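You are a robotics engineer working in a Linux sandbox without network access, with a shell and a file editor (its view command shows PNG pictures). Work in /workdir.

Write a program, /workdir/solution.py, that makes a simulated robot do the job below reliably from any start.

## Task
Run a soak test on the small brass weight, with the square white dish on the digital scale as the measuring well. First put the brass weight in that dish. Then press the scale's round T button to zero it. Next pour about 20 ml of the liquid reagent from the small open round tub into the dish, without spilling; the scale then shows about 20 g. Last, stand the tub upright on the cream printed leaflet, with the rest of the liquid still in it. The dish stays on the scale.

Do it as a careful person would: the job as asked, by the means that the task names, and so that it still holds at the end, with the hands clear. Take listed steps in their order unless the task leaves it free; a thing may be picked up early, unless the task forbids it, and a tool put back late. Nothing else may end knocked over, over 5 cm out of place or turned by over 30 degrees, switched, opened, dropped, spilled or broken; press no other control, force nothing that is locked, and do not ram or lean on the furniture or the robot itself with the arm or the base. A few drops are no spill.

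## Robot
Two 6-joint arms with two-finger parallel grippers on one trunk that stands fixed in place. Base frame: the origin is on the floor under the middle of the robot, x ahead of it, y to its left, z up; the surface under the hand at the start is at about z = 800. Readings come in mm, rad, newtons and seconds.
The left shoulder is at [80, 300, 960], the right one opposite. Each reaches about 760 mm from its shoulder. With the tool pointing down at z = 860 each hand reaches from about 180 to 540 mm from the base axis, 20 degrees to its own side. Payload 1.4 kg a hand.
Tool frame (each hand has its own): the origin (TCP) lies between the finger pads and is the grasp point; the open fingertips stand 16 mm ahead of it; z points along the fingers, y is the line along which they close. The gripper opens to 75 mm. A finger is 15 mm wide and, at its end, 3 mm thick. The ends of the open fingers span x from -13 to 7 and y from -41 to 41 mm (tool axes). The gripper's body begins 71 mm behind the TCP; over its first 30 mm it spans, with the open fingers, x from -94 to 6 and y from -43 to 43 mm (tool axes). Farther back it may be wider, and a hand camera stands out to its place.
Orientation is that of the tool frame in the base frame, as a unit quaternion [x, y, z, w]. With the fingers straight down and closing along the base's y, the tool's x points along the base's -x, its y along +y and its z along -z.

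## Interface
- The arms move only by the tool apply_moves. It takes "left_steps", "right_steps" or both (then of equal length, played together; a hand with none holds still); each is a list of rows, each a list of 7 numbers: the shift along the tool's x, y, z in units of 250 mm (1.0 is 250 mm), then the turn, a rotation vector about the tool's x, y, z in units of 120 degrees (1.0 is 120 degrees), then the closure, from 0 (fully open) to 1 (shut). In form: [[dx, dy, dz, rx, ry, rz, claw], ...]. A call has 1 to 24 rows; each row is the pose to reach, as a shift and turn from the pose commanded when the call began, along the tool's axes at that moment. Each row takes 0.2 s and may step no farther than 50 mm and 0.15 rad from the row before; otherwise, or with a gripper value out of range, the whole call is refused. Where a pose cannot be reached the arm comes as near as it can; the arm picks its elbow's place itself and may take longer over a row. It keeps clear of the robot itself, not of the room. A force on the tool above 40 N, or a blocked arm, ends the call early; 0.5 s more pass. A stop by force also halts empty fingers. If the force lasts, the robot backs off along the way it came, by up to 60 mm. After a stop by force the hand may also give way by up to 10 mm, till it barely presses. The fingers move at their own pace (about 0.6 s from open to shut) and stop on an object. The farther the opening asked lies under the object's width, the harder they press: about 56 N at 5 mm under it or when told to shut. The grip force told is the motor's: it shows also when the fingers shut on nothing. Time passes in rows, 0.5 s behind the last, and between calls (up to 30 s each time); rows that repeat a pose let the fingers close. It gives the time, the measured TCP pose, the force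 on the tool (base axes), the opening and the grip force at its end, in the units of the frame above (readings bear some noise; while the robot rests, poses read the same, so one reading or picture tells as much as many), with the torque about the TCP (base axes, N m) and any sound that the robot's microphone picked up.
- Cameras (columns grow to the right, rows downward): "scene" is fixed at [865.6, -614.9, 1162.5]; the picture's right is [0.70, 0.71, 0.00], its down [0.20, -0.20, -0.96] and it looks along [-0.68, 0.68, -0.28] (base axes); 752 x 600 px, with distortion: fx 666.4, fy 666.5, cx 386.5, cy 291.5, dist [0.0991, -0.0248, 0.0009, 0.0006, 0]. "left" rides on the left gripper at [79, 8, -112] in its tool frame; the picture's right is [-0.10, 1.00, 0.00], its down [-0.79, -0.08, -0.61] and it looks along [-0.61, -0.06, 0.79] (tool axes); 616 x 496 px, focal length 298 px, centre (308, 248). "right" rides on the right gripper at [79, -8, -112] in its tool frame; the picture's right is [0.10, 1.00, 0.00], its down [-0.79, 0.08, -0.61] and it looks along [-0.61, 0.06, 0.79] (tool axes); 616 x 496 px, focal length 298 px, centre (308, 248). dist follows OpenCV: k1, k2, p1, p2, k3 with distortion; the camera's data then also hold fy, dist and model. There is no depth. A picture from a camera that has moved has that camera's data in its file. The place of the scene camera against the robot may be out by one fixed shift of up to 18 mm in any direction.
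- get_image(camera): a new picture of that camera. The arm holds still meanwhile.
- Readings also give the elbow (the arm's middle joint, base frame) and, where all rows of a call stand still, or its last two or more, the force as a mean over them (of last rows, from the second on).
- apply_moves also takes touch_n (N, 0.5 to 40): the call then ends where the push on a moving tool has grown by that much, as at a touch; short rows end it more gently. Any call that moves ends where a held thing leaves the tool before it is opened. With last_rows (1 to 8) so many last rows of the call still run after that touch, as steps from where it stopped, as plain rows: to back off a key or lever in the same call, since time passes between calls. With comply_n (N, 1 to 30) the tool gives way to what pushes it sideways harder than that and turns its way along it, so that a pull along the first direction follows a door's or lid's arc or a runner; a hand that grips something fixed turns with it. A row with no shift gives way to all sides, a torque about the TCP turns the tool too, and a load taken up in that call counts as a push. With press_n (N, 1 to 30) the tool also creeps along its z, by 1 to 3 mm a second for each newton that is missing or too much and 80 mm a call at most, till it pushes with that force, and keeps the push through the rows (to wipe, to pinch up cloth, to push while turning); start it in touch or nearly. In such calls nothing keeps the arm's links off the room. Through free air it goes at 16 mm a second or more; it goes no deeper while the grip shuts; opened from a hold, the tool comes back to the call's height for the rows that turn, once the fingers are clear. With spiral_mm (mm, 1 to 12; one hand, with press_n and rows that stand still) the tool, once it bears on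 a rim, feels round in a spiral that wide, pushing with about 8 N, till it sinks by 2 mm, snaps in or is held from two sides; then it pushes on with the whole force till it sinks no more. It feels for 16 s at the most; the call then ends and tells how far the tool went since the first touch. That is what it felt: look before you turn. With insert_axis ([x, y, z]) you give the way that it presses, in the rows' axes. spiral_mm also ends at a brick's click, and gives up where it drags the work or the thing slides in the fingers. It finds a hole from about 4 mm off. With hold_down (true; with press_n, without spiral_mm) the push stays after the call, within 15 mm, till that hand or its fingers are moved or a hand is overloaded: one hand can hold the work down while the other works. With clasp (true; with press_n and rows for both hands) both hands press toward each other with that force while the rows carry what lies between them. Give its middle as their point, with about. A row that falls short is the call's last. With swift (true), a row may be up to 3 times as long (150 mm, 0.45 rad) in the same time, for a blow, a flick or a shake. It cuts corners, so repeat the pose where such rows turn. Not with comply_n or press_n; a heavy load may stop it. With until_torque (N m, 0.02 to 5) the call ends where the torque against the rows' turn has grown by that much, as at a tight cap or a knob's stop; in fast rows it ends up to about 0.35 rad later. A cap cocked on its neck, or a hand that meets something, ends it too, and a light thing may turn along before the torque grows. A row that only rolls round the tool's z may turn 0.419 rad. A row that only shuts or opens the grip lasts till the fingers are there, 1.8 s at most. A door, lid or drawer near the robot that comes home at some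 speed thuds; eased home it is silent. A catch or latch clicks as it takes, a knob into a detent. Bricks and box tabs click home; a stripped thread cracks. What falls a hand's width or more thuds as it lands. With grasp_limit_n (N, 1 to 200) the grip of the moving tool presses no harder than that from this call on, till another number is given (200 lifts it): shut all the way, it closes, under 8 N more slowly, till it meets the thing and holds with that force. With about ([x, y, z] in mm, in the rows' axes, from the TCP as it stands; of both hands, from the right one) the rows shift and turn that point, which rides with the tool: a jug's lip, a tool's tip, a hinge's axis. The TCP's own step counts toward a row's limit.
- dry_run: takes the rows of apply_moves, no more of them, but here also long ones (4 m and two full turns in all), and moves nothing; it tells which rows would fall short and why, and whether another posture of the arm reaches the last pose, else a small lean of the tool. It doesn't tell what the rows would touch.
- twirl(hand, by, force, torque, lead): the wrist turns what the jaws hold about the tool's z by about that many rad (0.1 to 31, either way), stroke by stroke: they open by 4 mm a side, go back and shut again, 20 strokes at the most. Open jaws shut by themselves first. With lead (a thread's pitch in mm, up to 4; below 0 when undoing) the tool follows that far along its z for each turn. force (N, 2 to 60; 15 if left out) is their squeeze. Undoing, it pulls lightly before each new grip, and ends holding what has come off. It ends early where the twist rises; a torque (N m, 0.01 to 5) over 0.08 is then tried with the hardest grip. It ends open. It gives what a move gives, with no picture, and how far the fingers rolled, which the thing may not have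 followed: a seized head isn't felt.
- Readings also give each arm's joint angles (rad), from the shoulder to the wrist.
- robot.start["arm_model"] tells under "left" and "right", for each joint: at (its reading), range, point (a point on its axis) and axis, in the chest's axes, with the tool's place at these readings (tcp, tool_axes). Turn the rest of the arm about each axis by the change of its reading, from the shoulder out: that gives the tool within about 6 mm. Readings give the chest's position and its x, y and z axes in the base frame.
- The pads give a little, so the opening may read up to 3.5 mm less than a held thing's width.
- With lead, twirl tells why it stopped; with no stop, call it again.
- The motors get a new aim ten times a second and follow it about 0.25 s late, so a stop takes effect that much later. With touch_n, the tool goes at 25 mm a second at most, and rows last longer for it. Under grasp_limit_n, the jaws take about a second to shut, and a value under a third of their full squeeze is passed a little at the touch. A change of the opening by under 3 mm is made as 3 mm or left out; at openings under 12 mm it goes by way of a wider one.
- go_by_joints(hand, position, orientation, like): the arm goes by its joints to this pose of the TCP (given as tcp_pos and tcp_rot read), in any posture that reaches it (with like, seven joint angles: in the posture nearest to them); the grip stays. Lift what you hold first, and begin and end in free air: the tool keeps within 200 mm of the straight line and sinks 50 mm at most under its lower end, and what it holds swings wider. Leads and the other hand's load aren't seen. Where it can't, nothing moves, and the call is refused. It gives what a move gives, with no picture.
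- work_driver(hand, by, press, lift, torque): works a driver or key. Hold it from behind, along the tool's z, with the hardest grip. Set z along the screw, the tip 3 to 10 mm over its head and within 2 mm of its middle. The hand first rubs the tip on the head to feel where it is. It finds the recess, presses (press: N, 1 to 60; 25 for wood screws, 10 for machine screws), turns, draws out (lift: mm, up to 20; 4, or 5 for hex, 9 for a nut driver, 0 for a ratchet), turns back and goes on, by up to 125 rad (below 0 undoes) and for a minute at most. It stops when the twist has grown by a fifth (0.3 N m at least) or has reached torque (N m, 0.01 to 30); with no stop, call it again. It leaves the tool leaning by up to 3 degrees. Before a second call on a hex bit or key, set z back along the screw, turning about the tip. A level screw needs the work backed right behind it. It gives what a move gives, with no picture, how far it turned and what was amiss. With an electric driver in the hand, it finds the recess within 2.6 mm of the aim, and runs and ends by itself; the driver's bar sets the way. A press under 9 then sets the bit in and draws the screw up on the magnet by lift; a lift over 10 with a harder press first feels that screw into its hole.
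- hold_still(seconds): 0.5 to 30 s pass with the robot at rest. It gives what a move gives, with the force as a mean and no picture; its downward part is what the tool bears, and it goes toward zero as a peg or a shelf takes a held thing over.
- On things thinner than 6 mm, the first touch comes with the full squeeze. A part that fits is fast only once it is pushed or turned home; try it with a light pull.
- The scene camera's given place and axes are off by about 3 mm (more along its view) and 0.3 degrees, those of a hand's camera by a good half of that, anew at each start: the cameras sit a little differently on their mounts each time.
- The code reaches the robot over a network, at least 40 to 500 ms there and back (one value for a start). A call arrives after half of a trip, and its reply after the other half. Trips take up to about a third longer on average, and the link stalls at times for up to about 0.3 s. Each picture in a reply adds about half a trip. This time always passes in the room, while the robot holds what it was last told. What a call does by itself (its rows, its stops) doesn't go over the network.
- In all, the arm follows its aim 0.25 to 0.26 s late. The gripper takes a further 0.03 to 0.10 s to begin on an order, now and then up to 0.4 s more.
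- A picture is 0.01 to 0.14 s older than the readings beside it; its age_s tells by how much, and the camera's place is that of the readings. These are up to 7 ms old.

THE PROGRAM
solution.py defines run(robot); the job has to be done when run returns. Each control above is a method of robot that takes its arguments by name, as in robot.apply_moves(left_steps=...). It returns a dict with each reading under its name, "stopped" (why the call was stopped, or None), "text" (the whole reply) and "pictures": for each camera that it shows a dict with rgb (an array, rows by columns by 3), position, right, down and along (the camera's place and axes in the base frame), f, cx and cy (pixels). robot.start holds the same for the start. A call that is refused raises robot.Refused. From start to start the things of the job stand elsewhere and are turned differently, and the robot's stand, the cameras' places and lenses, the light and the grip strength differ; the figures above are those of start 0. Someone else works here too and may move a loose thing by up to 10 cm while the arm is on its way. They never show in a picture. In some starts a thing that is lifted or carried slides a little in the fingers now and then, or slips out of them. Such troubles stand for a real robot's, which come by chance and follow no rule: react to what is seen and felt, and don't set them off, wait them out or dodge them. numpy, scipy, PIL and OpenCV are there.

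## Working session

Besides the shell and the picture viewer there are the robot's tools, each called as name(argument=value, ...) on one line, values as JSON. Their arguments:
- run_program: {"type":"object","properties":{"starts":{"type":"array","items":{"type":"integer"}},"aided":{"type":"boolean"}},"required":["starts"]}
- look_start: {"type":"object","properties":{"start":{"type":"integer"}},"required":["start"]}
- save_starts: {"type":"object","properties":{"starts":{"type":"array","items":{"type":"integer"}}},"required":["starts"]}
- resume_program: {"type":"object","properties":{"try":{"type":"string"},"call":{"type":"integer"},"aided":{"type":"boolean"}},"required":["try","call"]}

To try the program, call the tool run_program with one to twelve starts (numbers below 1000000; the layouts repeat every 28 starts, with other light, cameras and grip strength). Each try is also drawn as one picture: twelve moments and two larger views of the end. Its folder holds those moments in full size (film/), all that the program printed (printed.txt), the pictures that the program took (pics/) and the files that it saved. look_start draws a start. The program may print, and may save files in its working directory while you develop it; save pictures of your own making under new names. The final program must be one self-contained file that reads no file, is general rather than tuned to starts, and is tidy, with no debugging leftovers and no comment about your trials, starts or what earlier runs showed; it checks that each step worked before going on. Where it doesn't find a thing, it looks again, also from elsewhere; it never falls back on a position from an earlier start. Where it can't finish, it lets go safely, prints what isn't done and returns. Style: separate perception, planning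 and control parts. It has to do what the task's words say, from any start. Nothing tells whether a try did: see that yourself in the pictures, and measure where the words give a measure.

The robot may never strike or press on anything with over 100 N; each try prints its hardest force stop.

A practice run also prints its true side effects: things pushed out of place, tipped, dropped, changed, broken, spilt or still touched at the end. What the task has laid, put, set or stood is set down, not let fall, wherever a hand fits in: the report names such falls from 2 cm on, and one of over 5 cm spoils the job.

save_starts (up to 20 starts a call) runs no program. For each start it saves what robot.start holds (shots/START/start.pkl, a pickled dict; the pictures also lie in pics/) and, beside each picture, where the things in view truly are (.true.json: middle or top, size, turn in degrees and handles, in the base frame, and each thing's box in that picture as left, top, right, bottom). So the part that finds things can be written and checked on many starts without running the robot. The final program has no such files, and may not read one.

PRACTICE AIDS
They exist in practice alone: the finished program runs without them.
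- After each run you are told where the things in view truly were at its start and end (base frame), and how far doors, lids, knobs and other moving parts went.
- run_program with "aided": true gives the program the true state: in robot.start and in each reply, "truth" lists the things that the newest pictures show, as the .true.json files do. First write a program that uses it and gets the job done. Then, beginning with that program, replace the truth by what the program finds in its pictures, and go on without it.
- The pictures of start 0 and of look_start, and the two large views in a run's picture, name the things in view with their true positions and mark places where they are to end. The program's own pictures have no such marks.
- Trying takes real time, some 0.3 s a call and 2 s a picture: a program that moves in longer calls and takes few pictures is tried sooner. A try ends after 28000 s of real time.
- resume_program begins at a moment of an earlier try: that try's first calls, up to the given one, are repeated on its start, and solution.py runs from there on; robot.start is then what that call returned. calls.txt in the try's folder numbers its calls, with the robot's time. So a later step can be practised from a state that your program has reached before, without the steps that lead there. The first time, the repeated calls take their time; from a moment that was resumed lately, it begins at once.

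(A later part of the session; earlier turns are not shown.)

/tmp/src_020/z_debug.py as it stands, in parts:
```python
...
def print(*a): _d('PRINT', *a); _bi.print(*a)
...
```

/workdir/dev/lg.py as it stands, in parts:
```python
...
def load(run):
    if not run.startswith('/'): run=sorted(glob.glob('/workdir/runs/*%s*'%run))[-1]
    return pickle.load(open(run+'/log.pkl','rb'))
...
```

View /workdir/pics/ends.png

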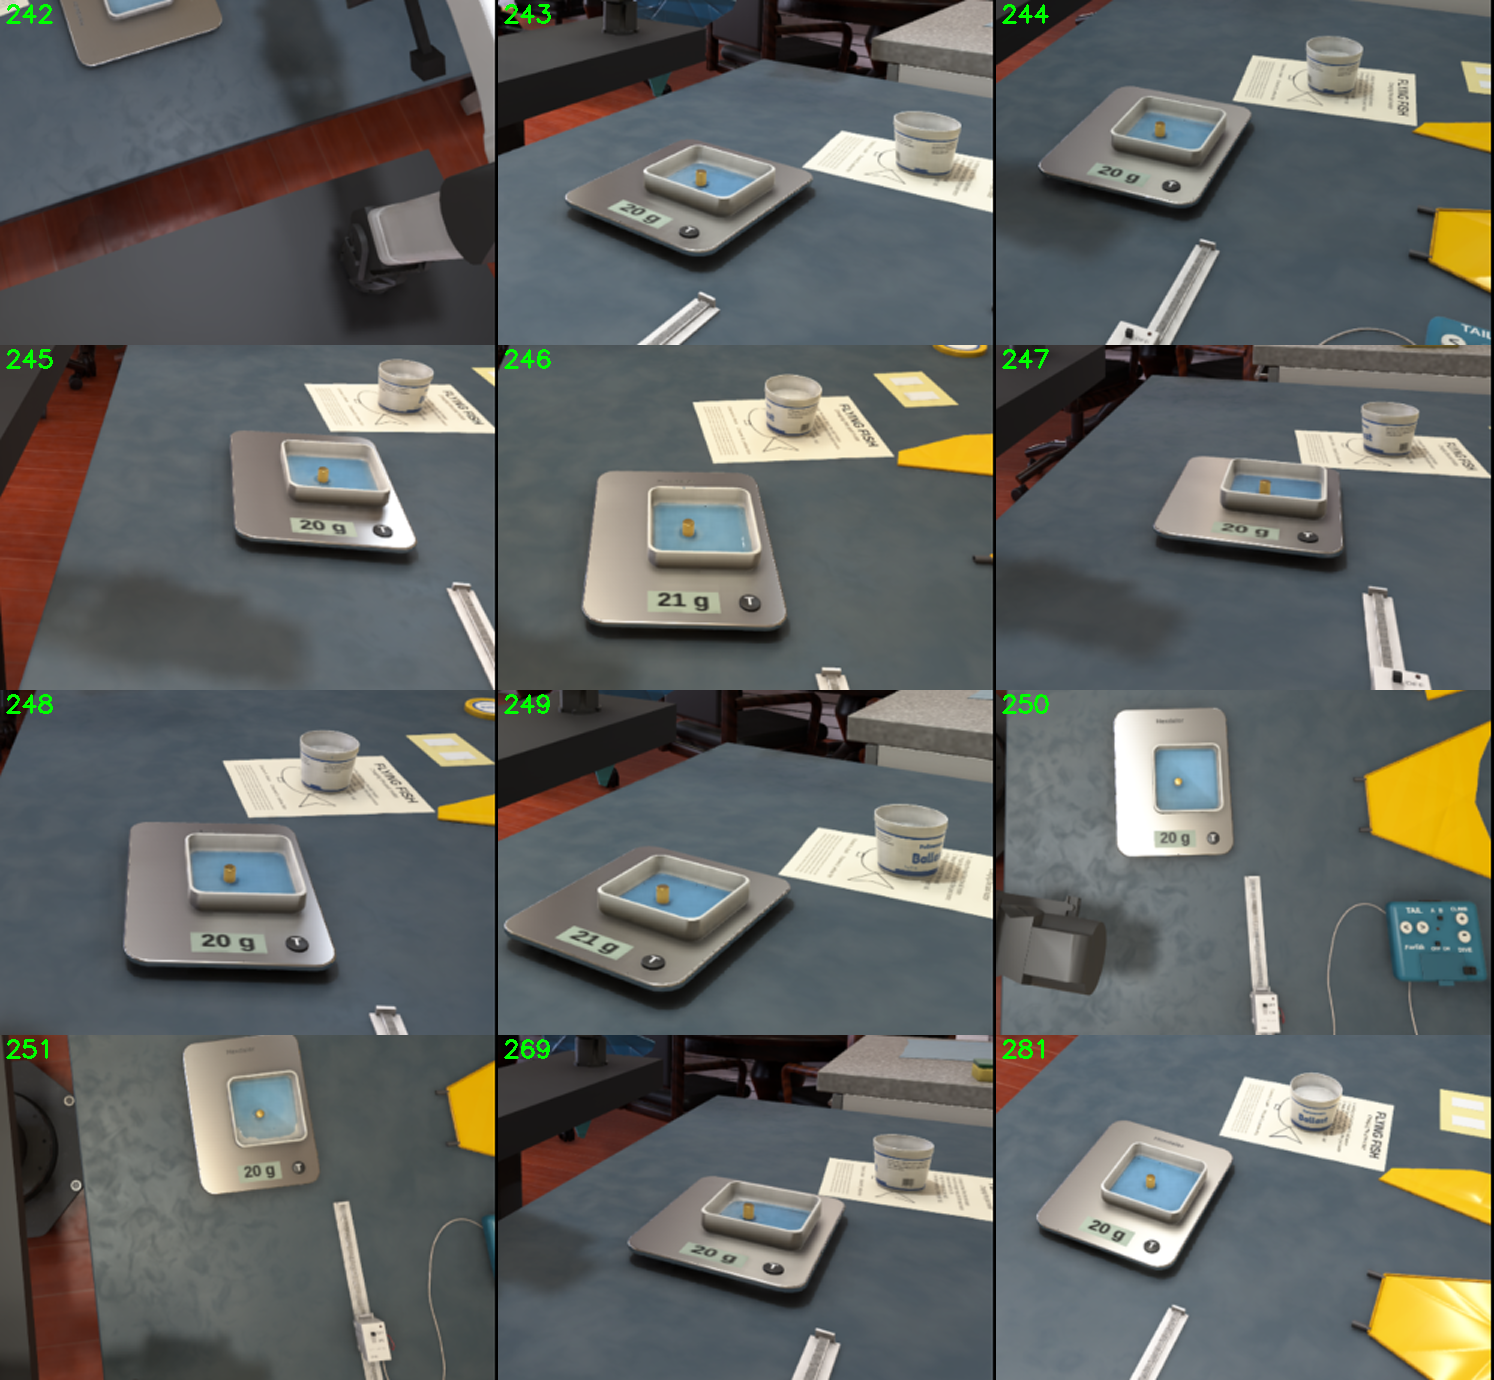

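View /workdir/pics/tubs.png

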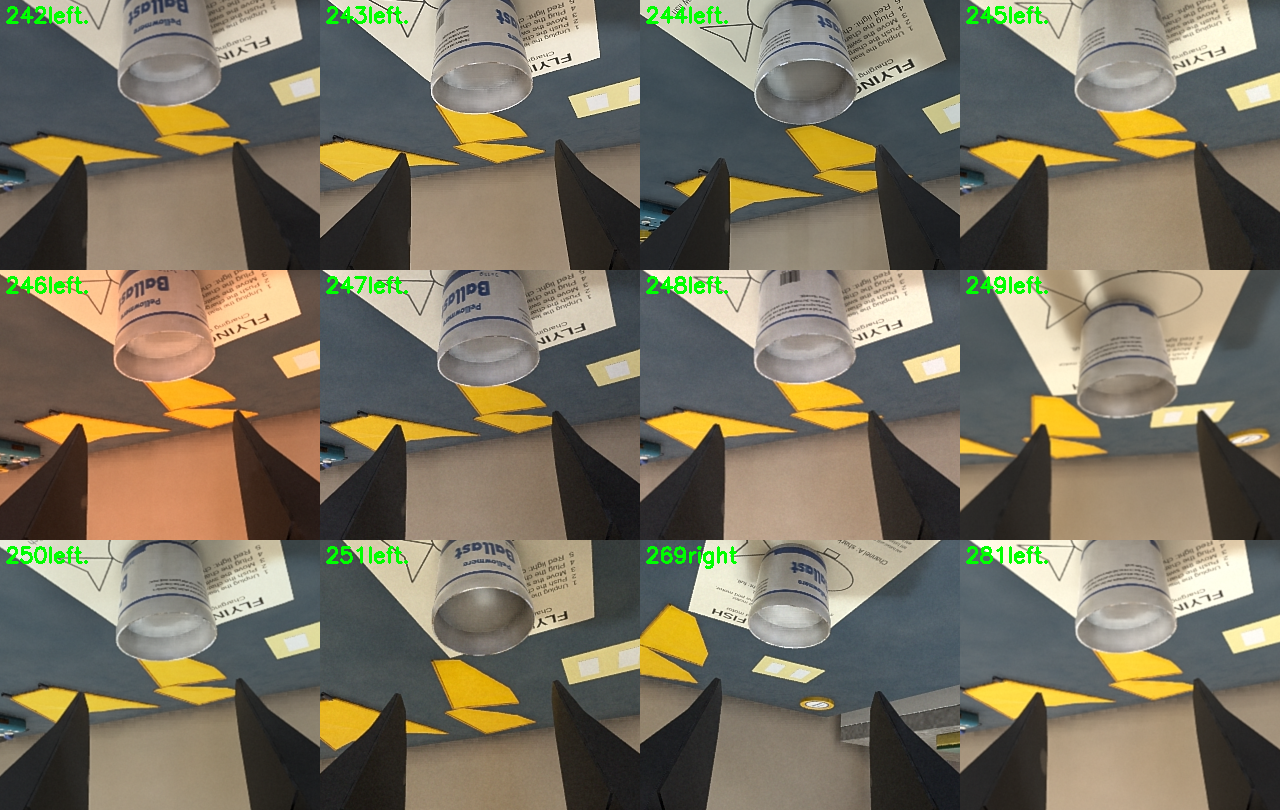

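```bash
cd /workdir && python3 - <<'EOF'
import cv2,glob,numpy as np
a=cv2.imread('runs/021_start242/film.png')[600:1000]
b=np.hstack([cv2.imread(sorted(glob.glob(f'runs/021_start{n}/film/*.png'))[-1]) for n in (250,251)])
cv2.imwrite('pics/ends2.png',np.vstack([a,b]))
EOF
ls runs/021_start242/pics | grep png | tr '\n' ' ' | cut -c1-1600
```

```text
000_left.png 000_right.png 000_scene.png 001_scene.png 006_right.png 009_left.png 013_right.png 015_right.png 019_right.png 021_right.png 027_right.png 035_right.png 043_right.png 047_right.png 049_right.png 052_right.png 058_scene.png 060_left.png 063_left.png 065_left.png 067_left.png 070_left.png 073_left.png 081_left.png 083_left.png 085_left.png 094_left.png 098_left.png 100_right.png 101_left.png 104_left.png 106_left.png 108_left.png 112_right.png 113_left.png 116_right.png 117_left.png 121_right.png 122_left.png 124_left.png 126_left.png 128_left.png 133_right.png 134_left.png 136_left.png 138_left.png 140_left.png 145_right.png 146_left.png 148_left.png 150_left.png 152_left.png 157_right.png 158_left.png 160_left.png 162_left.png 164_left.png 169_right.png 170_left.png 172_left.png 174_left.png 176_left.png 180_right.png 181_left.png 184_left.png 186_left.png 188_left.png 192_right.png 193_left.png 195_left.png 198_left.png 200_left.png 204_right.png 205_left.png 207_left.png 209_left.png 211_left.png 216_right.png 217_left.png 219_left.png 221_left.png 223_left.png 228_right.png 230_right.png 232_right.png 234_right.png 236_right.png 242_left.png 244_left.png 246_left.png 249_left.png 251_left.png 254_right.png 255_left.png 257_left.png 259_left.png 261_left.png 268_left.png 271_left.png 273_left.png 275_left.png 279_right.png 280_left.png 282_left.png 284_left.png 286_left.png 291_right.png 292_left.png 294_left.png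 296_left.png 298_left.png 302_right.png 304_right.png 305_left.png 308_left.png 310_left.png 312_left.png 316_right.png 318_right.png 320_right.png 
```

View /workdir/pics/ends2.png

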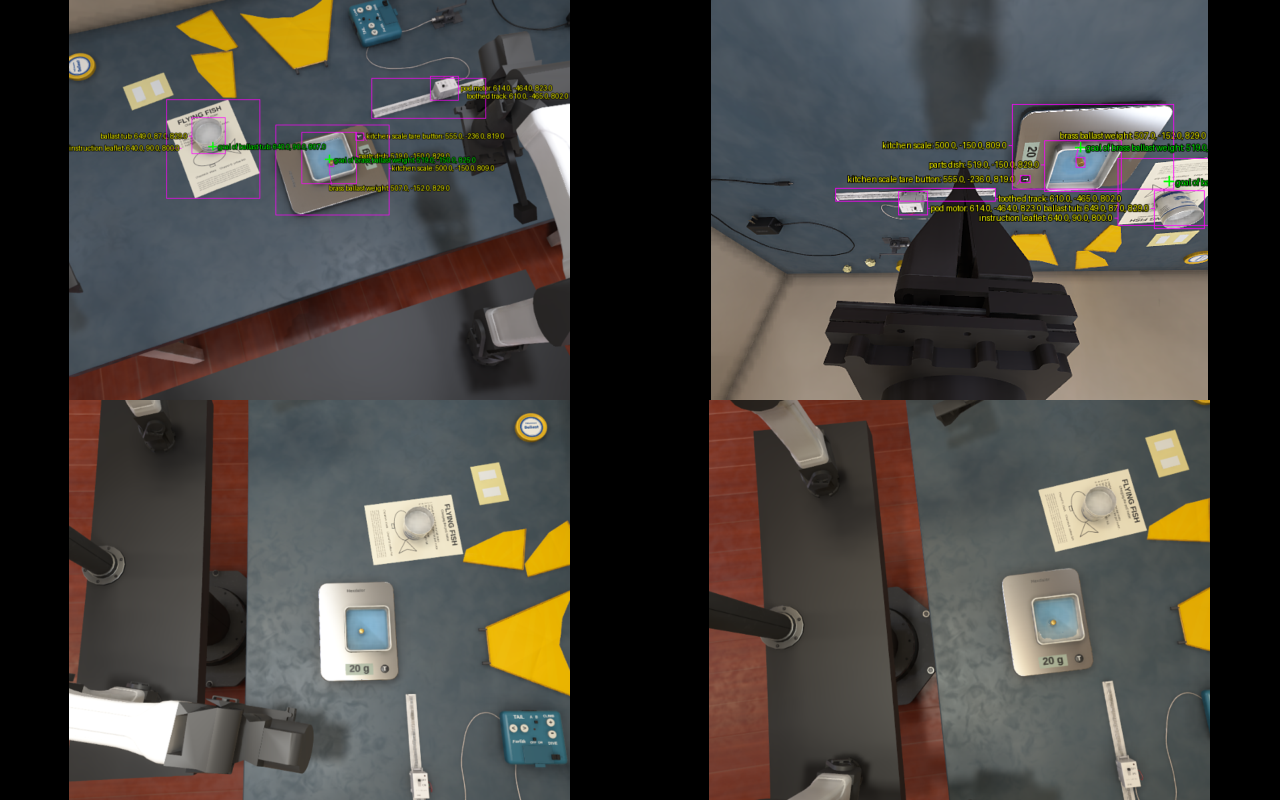

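```bash
cd /workdir && python3 - <<'EOF'
import cv2,glob,numpy as np,json
def crop(im,x,y,r,k=330): return cv2.resize(im[max(y-r,0):y+r,max(x-r,0):x+r],(k,k),interpolation=cv2.INTER_CUBIC)
def proj(j,p):
    c=json.load(open(j)); d=np.array(p)-c['position']; z=d@c['along']; return int(c['cx']+c['f']*(d@c['right'])/z),int(c['cy']+c['f']*(d@c['down'])/z)
row1=[]
for n,p,(x,y) in ((250,(442,58,850),(418,121)),(251,(340,111,850),(460,103))):
    r=f'runs/021_start{n}'; s=cv2.imread(r+'/pics/000_scene.png'); u,v=proj(r+'/pics/000_scene.json',p)
    row1+= [crop(s,u,v,45), crop(cv2.imread(sorted(glob.glob(r+'/film/*.png'))[-1]),x,y,30)]
r='runs/021_start242/pics/'
row2=[]
for n in ('230_right','234_right','236_right'):
    u,v=proj(r+n+'.json',(500,-236,818)); row2.append(crop(cv2.imread(r+n+'.png'),u,v,60))
last=[f for f in sorted(glob.glob(r+'*_left.png')) if int(f.split('/')[-1][:3])<350][-1]
row2.append(cv2.resize(cv2.imread(last)[60:420,130:490],(330,330))); print(last)
cv2.imwrite('pics/ends3.png',np.vstack([np.hstack(row1),np.hstack(row2)]))
EOF
```

```text
runs/021_start242/pics/348_left.png
```

View /workdir/pics/ends3.png

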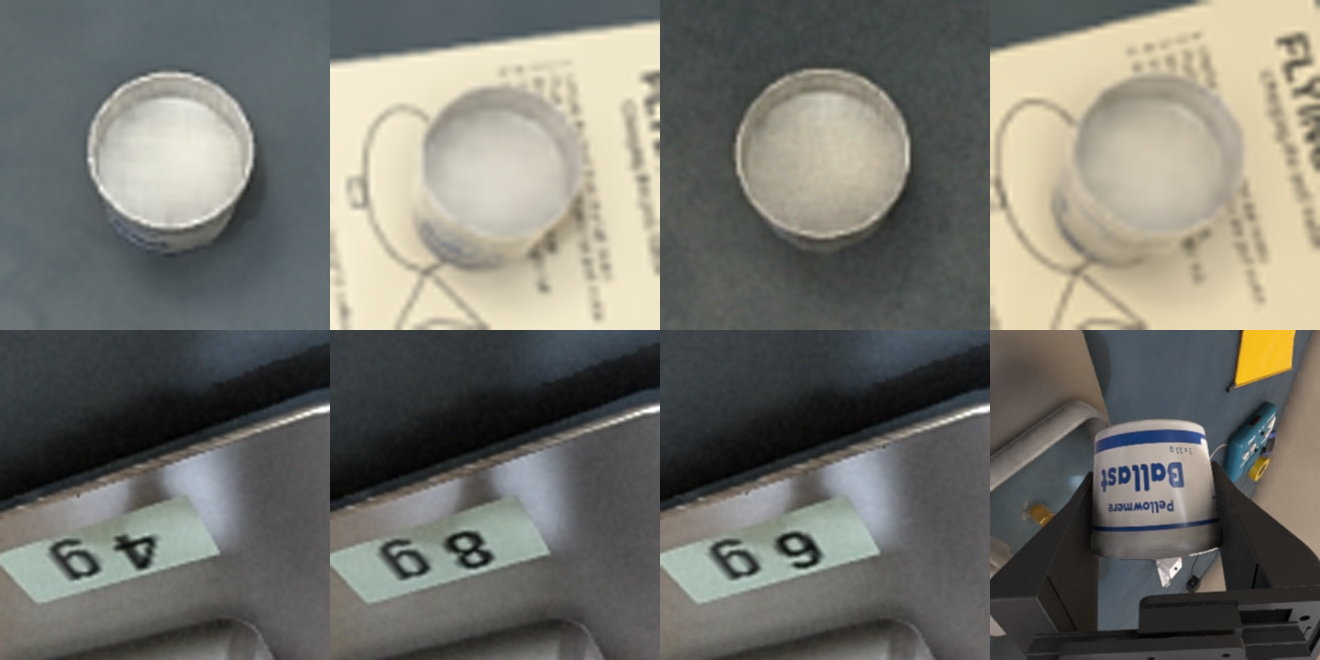

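```bash
cd /workdir && md5sum solution.py && wc -l solution.py && python3 -m py_compile solution.py && echo compiled && grep -nE "open\(|pickle|np\.load|imread|truth|imwrite" solution.py | head
```

```text
ea34af23745a7a61ac56941a859f08cb  solution.py
1712 solution.py
compiled
```

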